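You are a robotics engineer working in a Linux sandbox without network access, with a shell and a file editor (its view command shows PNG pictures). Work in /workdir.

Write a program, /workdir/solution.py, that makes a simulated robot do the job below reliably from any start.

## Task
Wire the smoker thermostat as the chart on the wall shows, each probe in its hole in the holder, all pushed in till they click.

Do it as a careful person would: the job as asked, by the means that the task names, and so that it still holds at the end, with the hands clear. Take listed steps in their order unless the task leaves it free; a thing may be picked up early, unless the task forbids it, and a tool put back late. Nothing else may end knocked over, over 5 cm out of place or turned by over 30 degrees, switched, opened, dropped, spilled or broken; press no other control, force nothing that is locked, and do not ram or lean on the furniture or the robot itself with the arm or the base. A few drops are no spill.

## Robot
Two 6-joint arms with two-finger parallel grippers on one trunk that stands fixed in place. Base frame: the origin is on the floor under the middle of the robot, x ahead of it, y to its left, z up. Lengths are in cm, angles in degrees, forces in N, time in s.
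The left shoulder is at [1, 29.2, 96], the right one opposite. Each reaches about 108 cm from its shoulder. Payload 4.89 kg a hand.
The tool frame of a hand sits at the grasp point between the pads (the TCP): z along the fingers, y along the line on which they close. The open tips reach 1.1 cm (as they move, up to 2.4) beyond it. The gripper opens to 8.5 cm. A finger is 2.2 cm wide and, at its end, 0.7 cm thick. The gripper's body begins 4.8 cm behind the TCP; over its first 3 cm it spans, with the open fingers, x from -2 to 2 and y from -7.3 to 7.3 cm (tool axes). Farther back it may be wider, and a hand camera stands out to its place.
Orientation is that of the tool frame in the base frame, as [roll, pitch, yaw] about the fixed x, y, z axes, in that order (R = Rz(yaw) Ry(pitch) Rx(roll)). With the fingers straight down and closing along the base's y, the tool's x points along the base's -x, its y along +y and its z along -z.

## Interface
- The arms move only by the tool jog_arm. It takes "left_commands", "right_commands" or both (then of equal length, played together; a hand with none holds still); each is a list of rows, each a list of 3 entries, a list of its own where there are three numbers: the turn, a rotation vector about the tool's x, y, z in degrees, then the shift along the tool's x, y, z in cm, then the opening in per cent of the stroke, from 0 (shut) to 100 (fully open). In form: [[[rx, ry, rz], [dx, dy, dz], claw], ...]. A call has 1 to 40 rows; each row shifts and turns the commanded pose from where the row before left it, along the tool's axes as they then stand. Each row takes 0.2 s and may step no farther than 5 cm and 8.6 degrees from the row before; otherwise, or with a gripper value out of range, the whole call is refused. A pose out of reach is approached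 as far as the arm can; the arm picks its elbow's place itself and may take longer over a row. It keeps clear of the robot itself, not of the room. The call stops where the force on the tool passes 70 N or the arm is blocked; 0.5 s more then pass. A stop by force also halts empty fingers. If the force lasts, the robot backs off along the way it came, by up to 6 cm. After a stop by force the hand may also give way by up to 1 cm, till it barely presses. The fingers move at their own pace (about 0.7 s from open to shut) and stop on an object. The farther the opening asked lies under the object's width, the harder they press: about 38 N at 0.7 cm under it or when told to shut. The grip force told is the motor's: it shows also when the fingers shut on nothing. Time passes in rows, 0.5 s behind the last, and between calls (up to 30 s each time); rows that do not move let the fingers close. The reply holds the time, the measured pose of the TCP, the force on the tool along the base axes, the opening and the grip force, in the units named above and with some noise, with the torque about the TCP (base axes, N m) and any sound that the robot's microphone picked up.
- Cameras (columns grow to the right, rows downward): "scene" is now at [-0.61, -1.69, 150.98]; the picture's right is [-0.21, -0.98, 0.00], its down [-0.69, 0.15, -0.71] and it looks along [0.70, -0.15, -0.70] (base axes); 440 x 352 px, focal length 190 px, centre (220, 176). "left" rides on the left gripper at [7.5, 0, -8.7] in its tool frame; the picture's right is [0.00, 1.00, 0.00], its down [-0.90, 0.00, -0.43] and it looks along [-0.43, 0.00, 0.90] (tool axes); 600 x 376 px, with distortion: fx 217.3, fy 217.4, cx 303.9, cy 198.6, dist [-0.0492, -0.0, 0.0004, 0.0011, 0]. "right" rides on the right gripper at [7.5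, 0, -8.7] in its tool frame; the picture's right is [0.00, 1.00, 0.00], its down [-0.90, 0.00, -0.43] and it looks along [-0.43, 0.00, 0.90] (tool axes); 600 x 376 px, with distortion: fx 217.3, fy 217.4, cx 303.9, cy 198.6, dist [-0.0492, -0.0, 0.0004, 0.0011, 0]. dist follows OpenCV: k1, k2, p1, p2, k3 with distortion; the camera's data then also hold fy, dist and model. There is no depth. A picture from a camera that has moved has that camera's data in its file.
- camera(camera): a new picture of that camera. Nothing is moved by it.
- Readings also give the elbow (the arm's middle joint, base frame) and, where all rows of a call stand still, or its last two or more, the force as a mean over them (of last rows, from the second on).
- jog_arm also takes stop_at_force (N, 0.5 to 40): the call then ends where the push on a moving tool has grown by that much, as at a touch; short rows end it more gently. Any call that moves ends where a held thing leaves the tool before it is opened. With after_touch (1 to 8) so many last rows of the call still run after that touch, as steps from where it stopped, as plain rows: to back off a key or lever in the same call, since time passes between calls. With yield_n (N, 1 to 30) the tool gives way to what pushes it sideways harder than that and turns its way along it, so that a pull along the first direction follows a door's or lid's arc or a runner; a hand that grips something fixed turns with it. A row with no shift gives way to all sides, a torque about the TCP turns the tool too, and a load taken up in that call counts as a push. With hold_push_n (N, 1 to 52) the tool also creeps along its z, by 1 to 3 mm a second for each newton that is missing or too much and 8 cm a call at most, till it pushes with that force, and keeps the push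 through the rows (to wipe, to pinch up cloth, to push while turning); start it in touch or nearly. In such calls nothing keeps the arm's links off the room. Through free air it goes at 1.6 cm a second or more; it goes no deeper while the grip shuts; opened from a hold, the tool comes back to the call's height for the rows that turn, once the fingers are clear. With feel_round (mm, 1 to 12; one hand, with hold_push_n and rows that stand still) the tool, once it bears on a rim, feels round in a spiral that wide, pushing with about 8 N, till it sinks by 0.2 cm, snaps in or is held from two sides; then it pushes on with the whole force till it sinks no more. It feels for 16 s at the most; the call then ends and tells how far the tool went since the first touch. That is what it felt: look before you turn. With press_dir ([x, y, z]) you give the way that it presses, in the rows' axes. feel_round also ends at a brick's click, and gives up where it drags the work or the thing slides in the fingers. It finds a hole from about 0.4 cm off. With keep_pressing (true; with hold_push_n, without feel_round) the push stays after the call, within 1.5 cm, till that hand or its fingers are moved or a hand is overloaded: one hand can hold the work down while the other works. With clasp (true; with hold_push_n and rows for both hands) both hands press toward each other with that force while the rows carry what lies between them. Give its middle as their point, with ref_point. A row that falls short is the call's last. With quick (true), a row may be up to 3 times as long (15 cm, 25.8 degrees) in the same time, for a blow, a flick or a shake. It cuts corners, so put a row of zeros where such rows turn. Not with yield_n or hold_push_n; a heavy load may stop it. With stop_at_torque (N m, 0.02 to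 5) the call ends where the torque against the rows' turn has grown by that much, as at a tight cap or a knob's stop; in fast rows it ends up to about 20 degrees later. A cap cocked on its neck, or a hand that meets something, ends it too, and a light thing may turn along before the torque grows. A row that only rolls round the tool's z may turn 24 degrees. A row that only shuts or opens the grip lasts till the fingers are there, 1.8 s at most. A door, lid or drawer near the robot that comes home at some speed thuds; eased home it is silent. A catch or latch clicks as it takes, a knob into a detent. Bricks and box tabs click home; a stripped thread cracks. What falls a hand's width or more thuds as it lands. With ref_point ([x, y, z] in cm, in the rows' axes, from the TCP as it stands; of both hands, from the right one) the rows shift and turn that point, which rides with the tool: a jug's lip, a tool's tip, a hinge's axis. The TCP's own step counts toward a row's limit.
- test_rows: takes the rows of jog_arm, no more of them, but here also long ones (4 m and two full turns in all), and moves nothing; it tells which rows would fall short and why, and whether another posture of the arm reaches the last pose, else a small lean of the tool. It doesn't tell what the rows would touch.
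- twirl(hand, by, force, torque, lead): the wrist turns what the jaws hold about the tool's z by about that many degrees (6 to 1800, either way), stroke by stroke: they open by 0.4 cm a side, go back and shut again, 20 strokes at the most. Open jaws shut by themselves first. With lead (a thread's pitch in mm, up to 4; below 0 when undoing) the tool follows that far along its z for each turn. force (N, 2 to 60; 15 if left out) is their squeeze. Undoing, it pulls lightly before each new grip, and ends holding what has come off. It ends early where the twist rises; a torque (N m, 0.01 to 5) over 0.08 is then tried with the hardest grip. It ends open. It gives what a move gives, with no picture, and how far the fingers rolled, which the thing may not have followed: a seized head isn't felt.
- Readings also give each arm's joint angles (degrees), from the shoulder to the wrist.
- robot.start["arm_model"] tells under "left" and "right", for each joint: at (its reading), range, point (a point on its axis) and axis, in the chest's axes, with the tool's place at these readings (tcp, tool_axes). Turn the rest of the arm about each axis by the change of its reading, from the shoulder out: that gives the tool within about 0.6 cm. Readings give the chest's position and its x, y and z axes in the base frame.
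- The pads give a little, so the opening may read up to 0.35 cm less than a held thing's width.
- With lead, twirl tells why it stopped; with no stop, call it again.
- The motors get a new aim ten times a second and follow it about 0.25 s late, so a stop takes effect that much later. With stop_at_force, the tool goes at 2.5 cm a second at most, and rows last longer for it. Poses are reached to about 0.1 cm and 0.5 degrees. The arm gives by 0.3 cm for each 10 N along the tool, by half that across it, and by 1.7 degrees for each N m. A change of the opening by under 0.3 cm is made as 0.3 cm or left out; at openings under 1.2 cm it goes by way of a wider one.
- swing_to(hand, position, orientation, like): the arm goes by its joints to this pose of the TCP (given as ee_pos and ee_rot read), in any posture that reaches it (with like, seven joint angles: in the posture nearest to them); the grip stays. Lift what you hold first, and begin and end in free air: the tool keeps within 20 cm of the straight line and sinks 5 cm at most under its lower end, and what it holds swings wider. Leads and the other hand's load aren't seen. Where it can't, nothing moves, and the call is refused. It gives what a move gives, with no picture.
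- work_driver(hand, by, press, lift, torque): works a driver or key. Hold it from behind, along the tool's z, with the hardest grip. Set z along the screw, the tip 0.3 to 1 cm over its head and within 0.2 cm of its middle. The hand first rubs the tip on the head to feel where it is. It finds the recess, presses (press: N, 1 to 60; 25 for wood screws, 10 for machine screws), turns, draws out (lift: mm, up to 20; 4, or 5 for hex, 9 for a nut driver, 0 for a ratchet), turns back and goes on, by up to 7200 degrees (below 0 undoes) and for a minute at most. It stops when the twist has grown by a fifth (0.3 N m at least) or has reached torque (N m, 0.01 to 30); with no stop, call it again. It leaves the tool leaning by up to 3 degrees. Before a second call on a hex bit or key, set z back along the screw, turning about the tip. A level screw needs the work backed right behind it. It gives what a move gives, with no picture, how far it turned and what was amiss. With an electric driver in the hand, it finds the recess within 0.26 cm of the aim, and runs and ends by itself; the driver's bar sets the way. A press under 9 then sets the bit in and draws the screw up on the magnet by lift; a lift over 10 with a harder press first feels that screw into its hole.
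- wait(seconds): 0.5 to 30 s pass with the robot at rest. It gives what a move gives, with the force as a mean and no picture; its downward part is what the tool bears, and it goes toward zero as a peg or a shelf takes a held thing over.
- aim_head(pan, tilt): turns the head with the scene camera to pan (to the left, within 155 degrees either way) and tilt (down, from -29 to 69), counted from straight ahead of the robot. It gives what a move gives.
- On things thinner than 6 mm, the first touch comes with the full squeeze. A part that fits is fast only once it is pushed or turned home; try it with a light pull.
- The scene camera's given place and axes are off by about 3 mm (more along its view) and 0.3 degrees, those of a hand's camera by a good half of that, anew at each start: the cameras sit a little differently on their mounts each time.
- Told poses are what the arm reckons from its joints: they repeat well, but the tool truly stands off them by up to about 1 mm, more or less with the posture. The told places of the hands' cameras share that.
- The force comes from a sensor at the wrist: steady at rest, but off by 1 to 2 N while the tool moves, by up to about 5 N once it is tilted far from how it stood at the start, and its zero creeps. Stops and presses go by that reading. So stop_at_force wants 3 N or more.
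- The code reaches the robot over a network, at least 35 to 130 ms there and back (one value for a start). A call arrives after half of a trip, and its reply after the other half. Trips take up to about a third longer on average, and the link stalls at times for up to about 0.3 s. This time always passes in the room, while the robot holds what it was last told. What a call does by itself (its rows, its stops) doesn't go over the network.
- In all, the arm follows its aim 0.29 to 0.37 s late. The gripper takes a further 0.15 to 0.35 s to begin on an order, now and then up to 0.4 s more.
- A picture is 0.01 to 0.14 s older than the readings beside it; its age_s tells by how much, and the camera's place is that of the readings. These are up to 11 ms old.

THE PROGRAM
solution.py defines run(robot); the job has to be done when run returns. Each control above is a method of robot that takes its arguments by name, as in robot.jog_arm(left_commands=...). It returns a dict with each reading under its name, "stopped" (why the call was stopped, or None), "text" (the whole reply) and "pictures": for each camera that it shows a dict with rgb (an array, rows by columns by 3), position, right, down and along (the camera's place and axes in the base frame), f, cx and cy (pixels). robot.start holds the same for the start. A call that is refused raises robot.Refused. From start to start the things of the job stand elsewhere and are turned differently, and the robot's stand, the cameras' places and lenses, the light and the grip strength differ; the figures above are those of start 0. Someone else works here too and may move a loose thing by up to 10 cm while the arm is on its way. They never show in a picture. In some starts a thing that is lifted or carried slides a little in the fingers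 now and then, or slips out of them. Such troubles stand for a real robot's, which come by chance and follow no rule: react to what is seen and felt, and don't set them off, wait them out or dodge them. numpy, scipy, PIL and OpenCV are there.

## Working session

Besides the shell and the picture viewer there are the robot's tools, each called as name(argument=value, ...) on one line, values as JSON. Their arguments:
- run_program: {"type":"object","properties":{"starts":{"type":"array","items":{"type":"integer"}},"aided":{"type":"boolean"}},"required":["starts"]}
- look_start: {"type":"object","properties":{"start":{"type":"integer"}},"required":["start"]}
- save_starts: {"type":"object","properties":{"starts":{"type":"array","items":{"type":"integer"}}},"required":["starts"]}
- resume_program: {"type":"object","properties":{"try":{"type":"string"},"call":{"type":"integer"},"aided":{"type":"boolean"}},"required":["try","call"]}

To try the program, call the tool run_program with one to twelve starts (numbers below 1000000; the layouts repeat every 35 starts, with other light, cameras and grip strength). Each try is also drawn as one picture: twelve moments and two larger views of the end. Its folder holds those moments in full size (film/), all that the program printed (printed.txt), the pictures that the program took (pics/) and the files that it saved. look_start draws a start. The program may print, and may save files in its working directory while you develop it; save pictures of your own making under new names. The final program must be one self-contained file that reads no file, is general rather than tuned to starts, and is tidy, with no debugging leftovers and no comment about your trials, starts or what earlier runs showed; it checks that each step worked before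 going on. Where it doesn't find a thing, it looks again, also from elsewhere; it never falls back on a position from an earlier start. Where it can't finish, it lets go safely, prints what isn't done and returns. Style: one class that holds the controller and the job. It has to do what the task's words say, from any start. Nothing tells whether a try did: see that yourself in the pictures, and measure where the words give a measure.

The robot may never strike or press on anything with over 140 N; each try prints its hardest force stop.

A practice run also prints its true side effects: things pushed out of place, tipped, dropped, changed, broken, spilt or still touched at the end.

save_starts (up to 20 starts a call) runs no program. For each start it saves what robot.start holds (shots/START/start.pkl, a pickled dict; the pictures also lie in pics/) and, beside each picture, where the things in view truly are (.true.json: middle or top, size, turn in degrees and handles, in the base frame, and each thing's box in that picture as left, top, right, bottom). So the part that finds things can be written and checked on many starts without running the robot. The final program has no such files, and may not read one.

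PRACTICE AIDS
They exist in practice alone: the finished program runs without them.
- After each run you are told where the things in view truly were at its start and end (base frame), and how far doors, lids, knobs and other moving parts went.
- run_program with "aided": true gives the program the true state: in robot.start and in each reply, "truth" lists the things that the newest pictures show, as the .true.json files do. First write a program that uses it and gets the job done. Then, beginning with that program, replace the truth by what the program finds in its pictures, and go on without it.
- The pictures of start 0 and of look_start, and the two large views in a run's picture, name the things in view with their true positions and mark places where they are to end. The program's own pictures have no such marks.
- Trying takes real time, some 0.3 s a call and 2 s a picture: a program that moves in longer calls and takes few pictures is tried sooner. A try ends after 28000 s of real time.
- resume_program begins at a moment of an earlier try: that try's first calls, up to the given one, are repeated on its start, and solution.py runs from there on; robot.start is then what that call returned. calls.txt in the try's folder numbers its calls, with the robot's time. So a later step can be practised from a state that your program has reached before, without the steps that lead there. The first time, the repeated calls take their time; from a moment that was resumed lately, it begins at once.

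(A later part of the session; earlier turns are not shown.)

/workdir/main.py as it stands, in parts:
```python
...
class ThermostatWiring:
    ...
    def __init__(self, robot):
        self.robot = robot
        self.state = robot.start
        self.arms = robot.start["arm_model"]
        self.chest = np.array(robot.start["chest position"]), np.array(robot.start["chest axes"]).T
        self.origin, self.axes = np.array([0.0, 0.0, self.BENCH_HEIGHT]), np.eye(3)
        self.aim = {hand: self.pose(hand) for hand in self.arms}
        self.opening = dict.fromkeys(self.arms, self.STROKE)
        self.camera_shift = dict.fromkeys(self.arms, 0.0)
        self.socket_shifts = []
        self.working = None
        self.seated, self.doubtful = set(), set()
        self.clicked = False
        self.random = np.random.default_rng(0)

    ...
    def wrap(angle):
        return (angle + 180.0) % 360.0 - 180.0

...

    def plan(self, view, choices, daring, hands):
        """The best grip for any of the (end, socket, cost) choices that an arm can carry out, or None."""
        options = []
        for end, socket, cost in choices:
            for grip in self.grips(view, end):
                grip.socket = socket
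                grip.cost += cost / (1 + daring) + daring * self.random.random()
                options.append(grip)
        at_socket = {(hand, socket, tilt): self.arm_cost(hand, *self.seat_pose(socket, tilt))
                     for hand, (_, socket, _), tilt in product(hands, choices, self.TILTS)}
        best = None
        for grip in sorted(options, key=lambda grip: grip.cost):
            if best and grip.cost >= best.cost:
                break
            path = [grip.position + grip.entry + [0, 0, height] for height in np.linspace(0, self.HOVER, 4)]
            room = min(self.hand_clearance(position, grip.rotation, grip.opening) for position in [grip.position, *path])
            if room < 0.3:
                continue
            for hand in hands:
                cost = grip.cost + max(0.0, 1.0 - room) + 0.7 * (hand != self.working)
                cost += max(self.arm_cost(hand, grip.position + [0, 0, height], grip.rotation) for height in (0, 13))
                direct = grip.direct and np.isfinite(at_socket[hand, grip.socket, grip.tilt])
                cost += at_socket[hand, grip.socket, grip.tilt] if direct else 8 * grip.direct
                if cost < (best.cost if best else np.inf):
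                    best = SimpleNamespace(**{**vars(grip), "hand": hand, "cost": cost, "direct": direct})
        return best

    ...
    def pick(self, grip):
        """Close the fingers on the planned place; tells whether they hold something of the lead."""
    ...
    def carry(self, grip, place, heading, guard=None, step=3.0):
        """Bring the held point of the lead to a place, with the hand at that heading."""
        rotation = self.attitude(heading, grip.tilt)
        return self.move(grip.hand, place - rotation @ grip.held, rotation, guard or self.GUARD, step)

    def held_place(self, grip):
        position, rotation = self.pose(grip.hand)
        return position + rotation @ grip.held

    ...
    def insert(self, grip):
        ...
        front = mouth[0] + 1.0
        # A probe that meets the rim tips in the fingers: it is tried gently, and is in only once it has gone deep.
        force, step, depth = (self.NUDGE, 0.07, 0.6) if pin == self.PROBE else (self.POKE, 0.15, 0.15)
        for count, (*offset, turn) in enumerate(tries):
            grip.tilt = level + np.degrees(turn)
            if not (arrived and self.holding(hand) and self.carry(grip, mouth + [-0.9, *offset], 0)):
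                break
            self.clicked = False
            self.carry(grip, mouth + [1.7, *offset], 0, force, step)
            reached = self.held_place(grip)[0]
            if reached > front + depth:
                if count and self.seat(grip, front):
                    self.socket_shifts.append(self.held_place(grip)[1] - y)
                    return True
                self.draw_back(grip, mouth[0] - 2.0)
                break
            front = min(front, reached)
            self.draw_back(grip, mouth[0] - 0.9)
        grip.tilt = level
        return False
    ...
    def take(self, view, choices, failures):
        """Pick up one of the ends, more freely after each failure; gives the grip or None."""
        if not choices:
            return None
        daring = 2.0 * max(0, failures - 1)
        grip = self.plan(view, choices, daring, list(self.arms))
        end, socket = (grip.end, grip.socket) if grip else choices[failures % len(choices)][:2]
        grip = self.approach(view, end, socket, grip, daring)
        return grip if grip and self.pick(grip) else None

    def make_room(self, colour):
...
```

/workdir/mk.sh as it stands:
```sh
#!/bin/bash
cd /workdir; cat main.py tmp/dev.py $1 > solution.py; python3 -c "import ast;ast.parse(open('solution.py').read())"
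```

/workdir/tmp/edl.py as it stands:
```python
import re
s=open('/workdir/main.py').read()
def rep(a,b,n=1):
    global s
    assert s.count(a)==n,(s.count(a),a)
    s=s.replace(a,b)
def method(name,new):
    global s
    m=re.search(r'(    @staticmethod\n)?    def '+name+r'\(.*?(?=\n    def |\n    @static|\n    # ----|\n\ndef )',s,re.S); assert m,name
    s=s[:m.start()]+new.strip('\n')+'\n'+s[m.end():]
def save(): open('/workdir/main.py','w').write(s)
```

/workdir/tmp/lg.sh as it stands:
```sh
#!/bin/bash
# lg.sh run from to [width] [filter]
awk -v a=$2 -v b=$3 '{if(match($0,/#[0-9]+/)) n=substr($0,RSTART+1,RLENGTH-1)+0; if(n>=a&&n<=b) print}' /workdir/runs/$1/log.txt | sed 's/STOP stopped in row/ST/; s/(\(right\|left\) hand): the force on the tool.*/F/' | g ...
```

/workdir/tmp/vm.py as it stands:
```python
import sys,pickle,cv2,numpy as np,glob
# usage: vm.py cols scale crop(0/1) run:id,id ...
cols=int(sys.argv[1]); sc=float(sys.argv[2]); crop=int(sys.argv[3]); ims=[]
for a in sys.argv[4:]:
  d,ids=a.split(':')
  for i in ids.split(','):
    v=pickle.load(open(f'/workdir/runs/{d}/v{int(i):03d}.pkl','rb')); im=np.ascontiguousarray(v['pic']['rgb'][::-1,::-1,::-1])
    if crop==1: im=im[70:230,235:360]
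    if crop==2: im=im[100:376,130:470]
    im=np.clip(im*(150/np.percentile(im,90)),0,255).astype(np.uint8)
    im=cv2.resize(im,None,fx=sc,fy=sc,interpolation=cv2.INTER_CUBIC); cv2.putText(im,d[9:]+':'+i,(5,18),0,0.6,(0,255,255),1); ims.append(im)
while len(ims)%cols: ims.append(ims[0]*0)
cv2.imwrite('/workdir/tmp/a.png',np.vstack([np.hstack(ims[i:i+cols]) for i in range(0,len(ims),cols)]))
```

```bash
cd /workdir; tmp/lg.sh 036_start801 116 129 200; echo; tmp/lg.sh 036_start928 222 236 200; tmp/lg.sh 036_start928 254 285 160 'g30\|g6'
```

```text
   . #116 t253 r n1 g- p[-12.58   0.79   2.73] h13 F[-0.8  0.1  0.6] op1.34  
  look v024 #117 right [-12.58   0.79   2.73]
< pick #117 True
> insert #117 grip[right red->HOLDER B at [-12.09   0.93   0.68] h13 skew0 t15 en0.0 covFalse flip0 behind0.0 op3.0 direct1 cost0.0]
   . #118 t257 r n3 g6.0 p[-12.63   0.8   11.08] h13 F[0.3 0.1 0.7] op1.34  
   . #119 t266 r n7 g6.0 p[ -9.52 -18.2   10.96] h0 F[-0.4  0.6  0.7] op1.34  
   . #120 t268 r n2 g6.0 p[ -8.18 -18.16   8.22] h0 F[-0.5  0.4  0. ] op1.34  
   . #121 t272 r n38 g5.5 p[ -7.05 -18.22   8.17] h0 F[-1.   0.5 -0.1] op1.41 ST 20 F
   . #122 t274 r n1 g30.0 p[ -8.13 -18.16   8.21] h0 F[0.2 0.2 1. ] op1.41  
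   . #123 t275 r n1 g6.0 p[ -8.14 -18.12   7.05] h0 F[-0.2  0.2  0.3] op1.41  
   . #124 t283 r n38 g5.5 p[ -5.4  -18.17   7.03] h0 F[-1.2  1.   0.1] op1.41  
> seat #124 grip[right red->HOLDER B at [-12.09   0.93   0.68] h0 skew-13 t15 en0.0 covFalse flip0 behind0.0 op3.0 direct1 cost0.0] -6.54994301295414
   . #125 t286 r n7 g15.0 p[ -3.54 -18.16   7.05] h-0 F[-5.1  0.3  0.2] op1.41  
   . #126 t290 r n19 g30.0 p[ -1.49 -18.16   7.07] h-0 F[-2.6  0.1  3.8] op1.41 ST 19 F
< push_home #126 True
< seat #126 True
< insert #126 True
   . #127 t292 r n1 g- p[ -1.47 -18.16   6.95] h-0 F[-0.1 -0.2  0.3] op2.50  
> search #127 red 1 0
   . #128 t296 r n3 g6.0 p[ -3.43 -18.17  15.44] h-0 F[-0.4 -0.2  0.1] op2.50  
   . #129 t298 r n5 g- p[-11.99  -9.16  20.96] h0 F[0.2 0.2 0.5] op2.50  

   . #222 t515 r n5 g6.0 p[-5.93 -7.57 10.49] h-0 F[-0.9 -0.6 -0.2] op1.35  
   . #223 t517 r n2 g6.0 p[-4.52 -7.56  7.73] h-0 F[-0.4 -0.1 -0.4] op1.35  
   . #224 t520 r n18 g9.0 p[-3.58 -7.52  7.7 ] h-0 F[-2.4 -0.7  0.1] op1.35 ST 11 F
   . #225 t521 r n1 g30.0 p[-4.47 -7.52  7.74] h-0 F[ 0.5 -0.3  0.1] op1.35  
   . #226 t522 r n1 g6.0 p[-4.52 -7.6   6.47] h-0 F[0.3 0.2 0.1] op1.35  
   . #227 t525 r n18 g9.0 p[-3.58 -7.61  6.5 ] h-0 F[-1.7 -0.1  0.8] op1.35 ST 10 F
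   . #228 t526 r n1 g30.0 p[-4.49 -7.58  6.43] h-0 F[ 0.8  0.5 -0.3] op1.35  
   . #229 t527 r n1 g6.0 p[-4.54 -7.61  6.74] h0 F[ 0.1  0.3 -0.1] op1.35  
   . #230 t530 r n18 g9.0 p[-3.01 -7.55  6.57] h0 F[ 4.1 -0.4 -2.9] op1.35 ST 13 F
> seat #230 grip[right yellow->POINT at [-15.61  -4.2    1.16] h-0 skew7 t17 en0.0 covFalse flip0 behind0.0 op3.0 direct1 cost1.1] -3.112819214389345
   . #231 t533 r n14 g30.0 p[-2.81 -7.54  6.59] h0 F[-1.9 -0.7 -1.8] op1.35 ST 11 F
< push_home #231 False
> ease_in #231 right
   . #232 t544 r n2 g- p[-2.82 -7.66  6.54] h0 F[-1.7  1.1 -0.7] op1.35 ST 2 (right hand): it sank and bears again, or is held from two sides; the commanded pose is now the measured one 
< ease_in #232 None
   . #233 t546 r n12 g30.0 p[-2.79 -7.65  6.57] h0 F[-4.2  0.7  0.3] op1.35 ST 8 F
< push_home #233 False
< seat #233 False
   . #234 t548 r n1 g30.0 p[-5.57 -7.66  6.5 ] h0 F[ 0.   0.2 -0.5] op1.35  
< insert #234 False
> put_down #234 view grip[right yellow->POINT at [-15.61  -4.2    1.16] h-0 skew7 t15 en0.0 covFalse flip0 behind0.0 op3.0 direct1 cost1.1] (-7.7, -7.6, 0.0) 1.0
   . #235 t550 r n2 g6.0 p[-5.6  -7.63 10.56] h0 F[-0.7  0.2 -0.9] op1.35  
   . #236 t552 r n2 g6.0 p[ -8.16 -10.67  10.49] h-0 F[ 0.3  0.3 -0.6] op1.35  
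   . #254 t596 r n1 g- p[ -7.93 -10.23   2.87] h-11 F[ 0.8 -0.3  0.5] op1.40  
  look v044 #255 right [ -7.93 -10.23   2.87]
< pick #255 True
> insert #255 grip[right yellow->POINT at [ -7.96 -10.26   1.33] h-11 skew15 t15 en0.0 covFalse flip0 behind0.0 op3.0 direct1 cost1.8]
   . #259 t607 r n18 g9.0 p[-3.78 -7.55  7.69] h0 F[-1.9  0.2 -0.2] op1.35 ST 9 F
   . #262 t612 r n18 g9.0 p[-3.67 -7.52  6.49] h-0 F[-0.3  0.  -0.2] op1.35 ST 8 F
   . #265 t616 r n18 g9.0 p[-3.74 -7.63  6.56] h-0 F[-2.   0.6 -1.2] op1.35 ST 9 F
   . #268 t620 r n18 g9.0 p[-3.7  -7.55  6.44] h-0 F[-0.9 -0.1 -0.6] op1.35 ST 8 F
   . #271 t625 r n18 g9.0 p[-3.89 -7.57  6.67] h0 F[-1.5 -0.1 -0.1] op1.35 ST 9 F
   . #274 t629 r n18 g9.0 p[-3.74 -7.38  6.55] h0 F[-0.3 -0.6 -0.7] op1.35 ST 8 F
   . #277 t634 r n18 g9.0 p[-3.78 -7.81  6.44] h0 F[-0.3  0.3 -0.1] op1.35 ST 8 F
   . #280 t638 r n18 g9.0 p[-3.66 -7.53  6.21] h0 F[-1.9 -0.4  0.8] op1.35 ST 8 F
   . #283 t643 r n18 g9.0 p[-3.92 -7.58  6.92] h-0 F[-1.6  0.  -0.7] op1.35 ST 8 F
< insert #284 False
> put_down #284 view grip[right yellow->POINT at [ -7.96 -10.26   1.33] h0 skew26 t15 en0.0 covFalse flip0 behind0.0 op3.0 direct1 cost1.8] (-7.7, -7.6, 0.0) 1.
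```

```bash
cd /workdir; tmp/lg.sh 036_start928 412 457 200 'g30\|g6'; tmp/lg.sh 036_start621 128 218 230 '^   \.'
```

```text
   . #412 t943 r n1 g- p[-1.97  3.85  7.06] h-0 F[-0.2  0.6  0.1] op2.47  
< wire #412 None
> wire #412 black
> search #412 black 2 0
   . #414 t951 r n16 g- p[-40.97 -17.98  34.69] h-0 F[ 1.1  0.2 -0.9] op2.44  
   . #415 t954 l n13 g- p[-12.04  16.75  21.01] h-0 F[-0.7  0.4  0. ] op8.53  
  look v065 #416 left [-12.04  16.75  21.01]
  found end[black [-6.   25.76  0.68] h-11 p0 m0.67 pin0.01] 
  found end[black [-6.84 20.77  0.68] h-11 p0 m0.64 pin0.01] 
< search #416 (view, (end[black [-6.   25.76  0.68] h-11 p0 m0.67 pin0.01], end[black [-6.84 20.77  0.68] h-11 p0 m0.64 pin0.01]))
< plan #416 grip[left black->BATTERY at [-6.25 25.81  0.68] h-11 skew0 t15 en0.0 cov? flip0 behind0.0 op3.0 direct1 cost1.2]
   . #417 t960 l n13 g- p[-6.27 34.11 20.06] h90 F[-0.2  0.1 -0.5] op8.53  
  look v066 #418 left [-6.27 34.11 20.06]
  found end[black [-6.11 25.81  0.68] h-10 p0 m0.68 pin0.01] 
< plan #418 grip[left black->BATTERY at [-6.35 25.86  0.68] h-10 skew0 t15 en0.0 cov? flip0 behind0.0 op3.0 direct1 cost0.0]
   . #419 t963 l n1 g- p[-6.28 34.05 20.03] h90 F[-0.3  0.3 -0.7] op2.99  
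   . #420 t967 l n15 g- p[-6.9  25.91 15.52] h-10 F[-0.8  0.4  0.3] op2.99  
   . #421 t970 l n2 g5.0 p[-6.87 25.9   9.67] h-10 F[-1.3  0.4  0.9] op2.99  
  look v067 #422 left [-6.87 25.9   9.67]
  found end[black [-5.89 25.85  0.68] h-10 p0 m0.71 pin0.00] 
< approach #422 grip[left black->BATTERY at [-6.25 25.87  0.68] h-10 skew0 t15 en0.0 covFalse flip0 behind0.0 op3.0 direct1 cost0.0]
   . #423 t973 l n1 g5.0 p[-6.79 25.98  8.25] h-10 F[-1.1  0.4  0.1] op2.99  
   . #424 t975 l n2 g5.0 p[-6.78 25.97  4.35] h-10 F[-0.6  0.8 -0.1] op2.99  
   . #425 t977 l n7 g5.0 p[-6.78 25.93  2.73] h-10 F[-1.   0.9  0.6] op2.99  
   . #426 t979 l n1 g- p[-6.78 25.94  2.73] h-10 F[-0.9  0.6  0.9] op1.40  
  look v068 #427 left [-6.78 25.94  2.73]
< pick #427 True
> insert #427 grip[left black->BATTERY at [-6.25 25.87  0.68] h-10 skew0 t15 en0.0 covFalse flip0 behind0.0 op3.0 direct1 cost0.0]
   . #431 t990 l n18 g9.0 p[-3.26 26.03  8.25] h-0 F[-2.7  0.5  0.2] op1.35 ST 10 F
   . #434 t994 l n18 g9.0 p[-3.26 26.06  7.  ] h-0 F[-1.1  0.8  0.2] op1.35 ST 8 F
   . #437 t999 l n18 g9.0 p[-3.26 26.02  6.99] h0 F[-1.9  0.8 -2. ] op1.35 ST 11 F
   . #440 t1004 l n18 g9.0 p[-3.17 26.02  6.91] h0 F[-1.6  0.3  0.1] op1.35 ST 11 F
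   . #443 t1009 l n18 g9.0 p[-3.43 26.09  7.24] h0 F[-1.9  1.1  0.5] op1.35 ST 10 F
   . #446 t1014 l n18 g9.0 p[-3.14 26.08  7.1 ] h-0 F[-2.  -1.7  0.2] op1.35 ST 10 F
   . #449 t1018 l n18 g9.0 p[-3.13 26.03  7.08] h0 F[-1.2  3.   2.1] op1.35 ST 10 F
   . #452 t1024 l n18 g9.0 p[-3.06 25.96  6.65] h0 F[-2.   0.7  0.1] op1.35 ST 11 F
   . #455 t1029 l n18 g9.0 p[-3.47 26.01  7.45] h-0 F[-2.8  1.   0. ] op1.35 ST 11 F
< insert #456 False
> put_down #456 view grip[left black->BATTERY at [-6.25 25.87  0.68] h0 skew10 t15 en0.0 covFalse flip0 behind0.0 op3.0 direct1 cost0.0] (-7.5, 26.0, 0.0) 1.0
  look v025 #130 right [-12.23  -9.08  20.91]
  found end[red [-2.6   1.66  0.68] h42 p0 m0.96 pin0.00] 
< search #130 (view, (end[red [-2.6   1.66  0.68] h42 p0 m0.96 pin0.00]))
< plan #130 grip[right red->PIT at [-7.76 -2.18  0.19] h20 skew-22 t3 en0.0 cov? flip0 behind6.280896295876586 op3.0 direct0 cost13.1]
  look v026 #132 right [-7.88  6.05 19.95]
  found end[red [-2.15  1.81  0.68] h42 p0 m0.95 pin0.00] 
< plan #132 grip[right red->PIT at [-9.15 -2.69  0.19] h20 skew-22 t3 en0.0 cov? flip0 behind8.303625503354056 op3.0 direct0 cost14.0]
  look v027 #136 right [-9.38 -2.79  9.55]
< approach #136 grip[right red->PIT at [-9.15 -2.69  0.19] h20 skew-22 t3 en0.0 covFalse flip0 behind8.303625503354056 op3.0 direct0 cost14.0]
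  look v028 #141 right [-9.3  -2.66  2.79]
< pick #141 True
> drag_back #141 grip[right red->PIT at [-9.15 -2.69  0.19] h20 skew-22 t3 en0.0 covFalse flip0 behind8.303625503354056 op3.0 direct0 cost14.0]
< drag_back #146 None
> search #146 red 1 1
  look v029 #149 right [-11.99  -9.11  20.98]
  found end[red [-7.83  0.82  0.68] h52 p0 m0.96 pin0.01] 
< search #149 (view, (end[red [-7.83  0.82  0.68] h52 p0 m0.96 pin0.01]))
< plan #149 grip[right red->PIT at [-7.99  0.63  0.68] h52 skew0 t15 en2.5 cov? flip0 behind0.0 op2.2 direct1 cost5.8]
  look v030 #151 right [-7.95  8.9  19.92]
  found end[red [-7.45  0.98  0.68] h52 p0 m0.97 pin0.02] 
< plan #151 grip[right red->PIT at [-7.6   0.78  0.68] h37 skew-15 t15 en0.0 cov? flip0 behind0.0 op3.0 direct1 cost7.1]
  look v031 #154 right [-8.04  0.46  9.68]
  found end[red [-7.64  0.85  0.68] h52 p0 m0.93 pin0.01] 
< approach #154 grip[right red->PIT at [-7.7   0.72  0.68] h37 skew-15 t15 en0.0 covFalse flip0 behind0.0 op3.0 direct1 cost7.1]
< pick #157 False
> search #157 red 1 2
  look v032 #160 right [-12.06  -9.15  20.95]
  found end[red [-7.82  0.84  0.68] h52 p0 m0.96 pin0.02] 
< search #160 (view, (end[red [-7.82  0.84  0.68] h52 p0 m0.96 pin0.02]))
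< plan #160 grip[right red->PIT at [-7.97  0.64  0.68] h52 skew0 t15 en2.5 cov? flip0 behind0.0 op2.2 direct1 cost5.7]
  look v033 #162 right [-7.98  8.84 19.93]
  found end[red [-7.45  0.96  0.68] h52 p0 m0.98 pin0.01] 
< plan #162 grip[right red->PIT at [-7.6   0.76  0.68] h37 skew-15 t8 en0.0 cov? flip0 behind0.0 op3.0 direct1 cost7.1]
  look v034 #165 right [-7.84  0.62  9.64]
  found end[red [-7.64  0.86  0.68] h52 p0 m0.94 pin0.01] 
< approach #165 grip[right red->PIT at [-7.7   0.72  0.68] h37 skew-15 t8 en0.0 covFalse flip0 behind0.0 op3.0 direct1 cost7.1]
< pick #168 False
> search #168 red 1 3
  look v035 #171 right [-16.92 -17.12  20.99]
  found end[red [-7.88  0.8   0.68] h52 p0 m0.95 pin0.01] 
< search #171 (view, (end[red [-7.88  0.8   0.68] h52 p0 m0.95 pin0.01]))
< plan #171 grip[right red->PIT at [-8.03  0.6   0.68] h52 skew0 t15 en0.0 cov? flip0 behind0.0 op2.2 direct1 cost6.6]
  look v036 #173 right [-8.01  8.87 19.89]
  found end[red [-7.43  0.97  0.68] h52 p0 m0.97 pin0.02] 
< plan #173 grip[right red->PIT at [-7.58  0.78  0.68] h37 skew-15 t15 en0.0 cov? flip0 behind0.0 op3.0 direct1 cost8.2]
  look v037 #176 right [-7.97  0.4   9.69]
  found end[red [-7.64  0.86  0.68] h52 p0 m0.93 pin0.02] 
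< approach #176 grip[right red->PIT at [-7.69  0.72  0.68] h37 skew-15 t15 en0.0 covFalse flip0 behind0.0 op3.0 direct1 cost8.2]
< pick #179 False
> search #179 red 1 4
  look v038 #182 right [-16.94 -17.07  20.98]
  found end[red [-7.9   0.8   0.68] h52 p0 m0.97 pin0.01] 
< search #182 (view, (end[red [-7.9   0.8   0.68] h52 p0 m0.97 pin0.01]))
< plan #182 grip[right red->PIT at [-8.06  0.6   0.68] h52 skew0 t15 en0.0 cov? flip0 behind0.0 op2.2 direct1 cost7.2]
  look v039 #184 right [-8.02  8.87 19.98]
  found end[red [-7.46  0.96  0.68] h52 p0 m0.97 pin0.01] 
< plan #184 grip[right red->PIT at [-7.61  0.76  0.68] h37 skew-15 t15 en0.0 cov? flip0 behind0.0 op3.0 direct1 cost8.4]
  look v040 #187 right [-8.04  0.43  9.7 ]
  found end[red [-7.64  0.85  0.68] h52 p0 m0.93 pin0.01] 
< approach #187 grip[right red->PIT at [-7.7   0.71  0.68] h37 skew-15 t15 en0.0 covFalse flip0 behind0.0 op3.0 direct1 cost8.4]
< pick #190 False
> search #190 red 1 5
  look v041 #193 right [-17.06 -17.09  21.1 ]
  found end[red [-7.87  0.81  0.68] h52 p0 m0.96 pin0.01] 
< search #193 (view, (end[red [-7.87  0.81  0.68] h52 p0 m0.96 pin0.01]))
< plan #193 grip[right red->PIT at [-8.03  0.62  0.68] h52 skew0 t15 en3.0 cov? flip0 behind0.0 op2.2 direct1 cost7.4]
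  look v042 #195 right [-8.06  8.89 19.98]
  found end[red [-7.45  0.95  0.68] h52 p0 m0.98 pin0.01] 
< plan #195 grip[right red->PIT at [-7.61  0.76  0.68] h37 skew-15 t15 en0.0 cov? flip0 behind0.0 op3.0 direct1 cost7.4]
  look v043 #198 right [-8.01  0.44  9.69]
  found end[red [-7.65  0.84  0.68] h52 p0 m0.93 pin0.01] 
< approach #198 grip[right red->PIT at [-7.71  0.7   0.68] h37 skew-15 t15 en0.0 covFalse flip0 behind0.0 op3.0 direct1 cost7.4]
< pick #201 False
> search #201 red 1 6
  look v044 #204 right [ -3.11 -23.15  20.97]
  found end[red [-7.84  0.74  0.68] h53 p0 m0.95 pin0.02] 
< search #204 (view, (end[red [-7.84  0.74  0.68] h53 p0 m0.95 pin0.02]))
< plan #204 grip[right red->PIT at [-7.99  0.54  0.68] h53 skew0 t15 en0.0 cov? flip0 behind0.0 op2.2 direct1 cost6.5]
  look v045 #206 right [-8.01  8.75 19.97]
  found end[red [-7.46  1.01  0.68] h52 p0 m0.98 pin0.01] 
< plan #206 grip[right red->PIT at [-7.62  0.81  0.68] h52 skew0 t40 en2.5 cov? flip0 behind0.0 op2.2 direct0 cost13.7]
  look v046 #210 right [-8.65 -0.49  9.64]
  found end[red [-7.6   0.88  0.68] h52 p0 m0.89 pin0.01] 
< approach #210 grip[right red->PIT at [-7.68  0.75  0.68] h52 skew0 t40 en2.5 covFalse flip0 behind0.0 op2.2 direct0 cost13.7]
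  look v047 #217 right [-8.66 -0.56  2.66]
< pick #217 True
> put_down #217 view grip[right red->PIT at [-7.68  0.75  0.68] h52 skew0 t40 en2.5 covFalse flip0 behind0.0 op2.2 direct0 cost13.7] (-7.7, 0.0, 0.0) 1.0
```

```bash
cd /workdir; tmp/lg.sh 036_start621 154 158 200; tmp/lg.sh 036_start621 165 168 200;  python3 tmp/vm.py 2 2 1 036_start621:30,31 036_start928:67,68
```

```text
  look v031 #154 right [-8.04  0.46  9.68]
  found end[red [-7.64  0.85  0.68] h52 p0 m0.93 pin0.01] 
< approach #154 grip[right red->PIT at [-7.7   0.72  0.68] h37 skew-15 t15 en0.0 covFalse flip0 behind0.0 op3.0 direct1 cost7.1]
   . #155 t356 r n1 g5.0 p[-8.2   0.39  8.19] h37 F[-1.2 -0.6  0.1] op3.00  
   . #156 t359 r n2 g5.0 p[-8.1   0.37  4.29] h37 F[-0.7 -0.4  0.5] op3.00  
   . #157 t360 r n7 g5.0 p[-8.08  0.35  3.77] h37 F[-0.7  0.3  0.6] op3.00 ST 5 F
< pick #157 False
> search #157 red 1 2
   . #158 t366 r n4 g6.0 p[-8.15  0.36 15.5 ] h37 F[-0.4  0.  -0.3] op3.00  
  look v034 #165 right [-7.84  0.62  9.64]
  found end[red [-7.64  0.86  0.68] h52 p0 m0.94 pin0.01] 
< approach #165 grip[right red->PIT at [-7.7   0.72  0.68] h37 skew-15 t8 en0.0 covFalse flip0 behind0.0 op3.0 direct1 cost7.1]
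   . #166 t382 r n1 g5.0 p[-7.97  0.56  8.23] h37 F[-0.2 -0.3  0. ] op3.00  
   . #167 t384 r n2 g5.0 p[-7.95  0.56  4.28] h37 F[-0.1 -0.3  0.2] op3.00  
   . #168 t386 r n7 g5.0 p[-7.94  0.52  3.77] h37 F[-0.5 -1.1  0. ] op3.00 ST 5 F
< pick #168 False
> search #168 red 1 3
```

View /workdir/tmp/a.png

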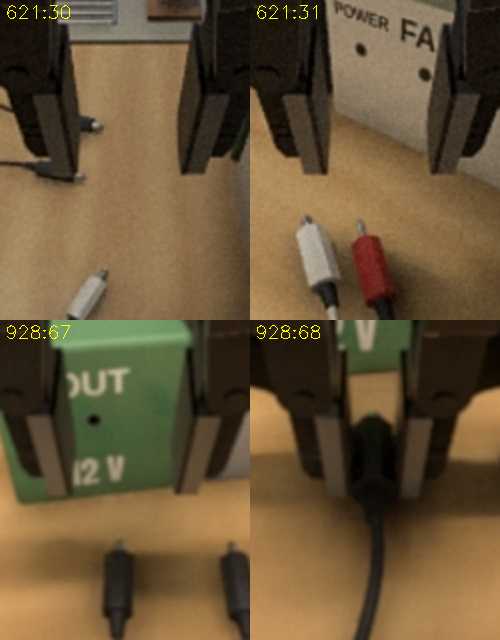

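```bash
cd /workdir/tmp; cat > e12.py <<'EOF'
from edl import *
rep('''        self.socket_shifts = []
''','''        self.socket_shifts, self.foiled_grips = [], []
''')
rep('''daring * self.random.random()
                options''','''daring * self.random.random() + 4 * self.times_foiled(grip)
                options''')
rep('''    def plan(self, view, choices, daring, hands):''','''    def times_foiled(self, grip):
        """How often the fingers have already come down in just this way and got no hold."""
        return sum(grip.opening == other.opening and abs(self.wrap(grip.heading - other.heading)) < 8
                   and np.linalg.norm(grip.place + grip.entry - other.place - other.entry) < 0.8
                   for other in self.foiled_grips)

    def plan(self, view, choices, daring, hands):''')
rep('''        return grip if grip and self.pick(grip) else None
''','''        if grip and not self.pick(grip):
            self.foiled_grips.append(grip)
            return None
        return grip
''')
rep('''0, force, step)
            reached''','''0, force, step)
            if 0.15 < self.held_place(grip)[0] - front < depth:
                self.carry(grip, mouth + [1.7, *offset], 0, self.POKE, step)
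            reached''')
save()
EOF
python3 e12.py; cd ..; cp main.py tmp/main_v12.py; ./mk.sh; diff tmp/main_v11.py main.py; python3 -c "
for l,k in zip([0,1,2,3,4,5,6,7,8,9,10,18],range(27,39)): print(35*k+l,end=', ')"
```

```text
76c76
<         self.socket_shifts = []
---
>         self.socket_shifts, self.foiled_grips = [], []
679a680,685
>     def times_foiled(self, grip):
>         """How often the fingers have already come down in just this way and got no hold."""
>         return sum(grip.opening == other.opening and abs(self.wrap(grip.heading - other.heading)) < 8
>                    and np.linalg.norm(grip.place + grip.entry - other.place - other.entry) < 0.8
>                    for other in self.foiled_grips)
> 
686c692
<                 grip.cost += cost / (1 + daring) + daring * self.random.random()
---
>                 grip.cost += cost / (1 + daring) + daring * self.random.random() + 4 * self.times_foiled(grip)
916a923,924
>             if 0.15 < self.held_place(grip)[0] - front < depth:
>                 self.carry(grip, mouth + [1.7, *offset], 0, self.POKE, step)
1013c1021,1024
<         return grip if grip and self.pick(grip) else None
---
>         if grip and not self.pick(grip):
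>             self.foiled_grips.append(grip)
>             return None
>         return grip
945, 981, 1017, 1053, 1089, 1125, 1161, 1197, 1233, 1269, 1305, 1348, 
```

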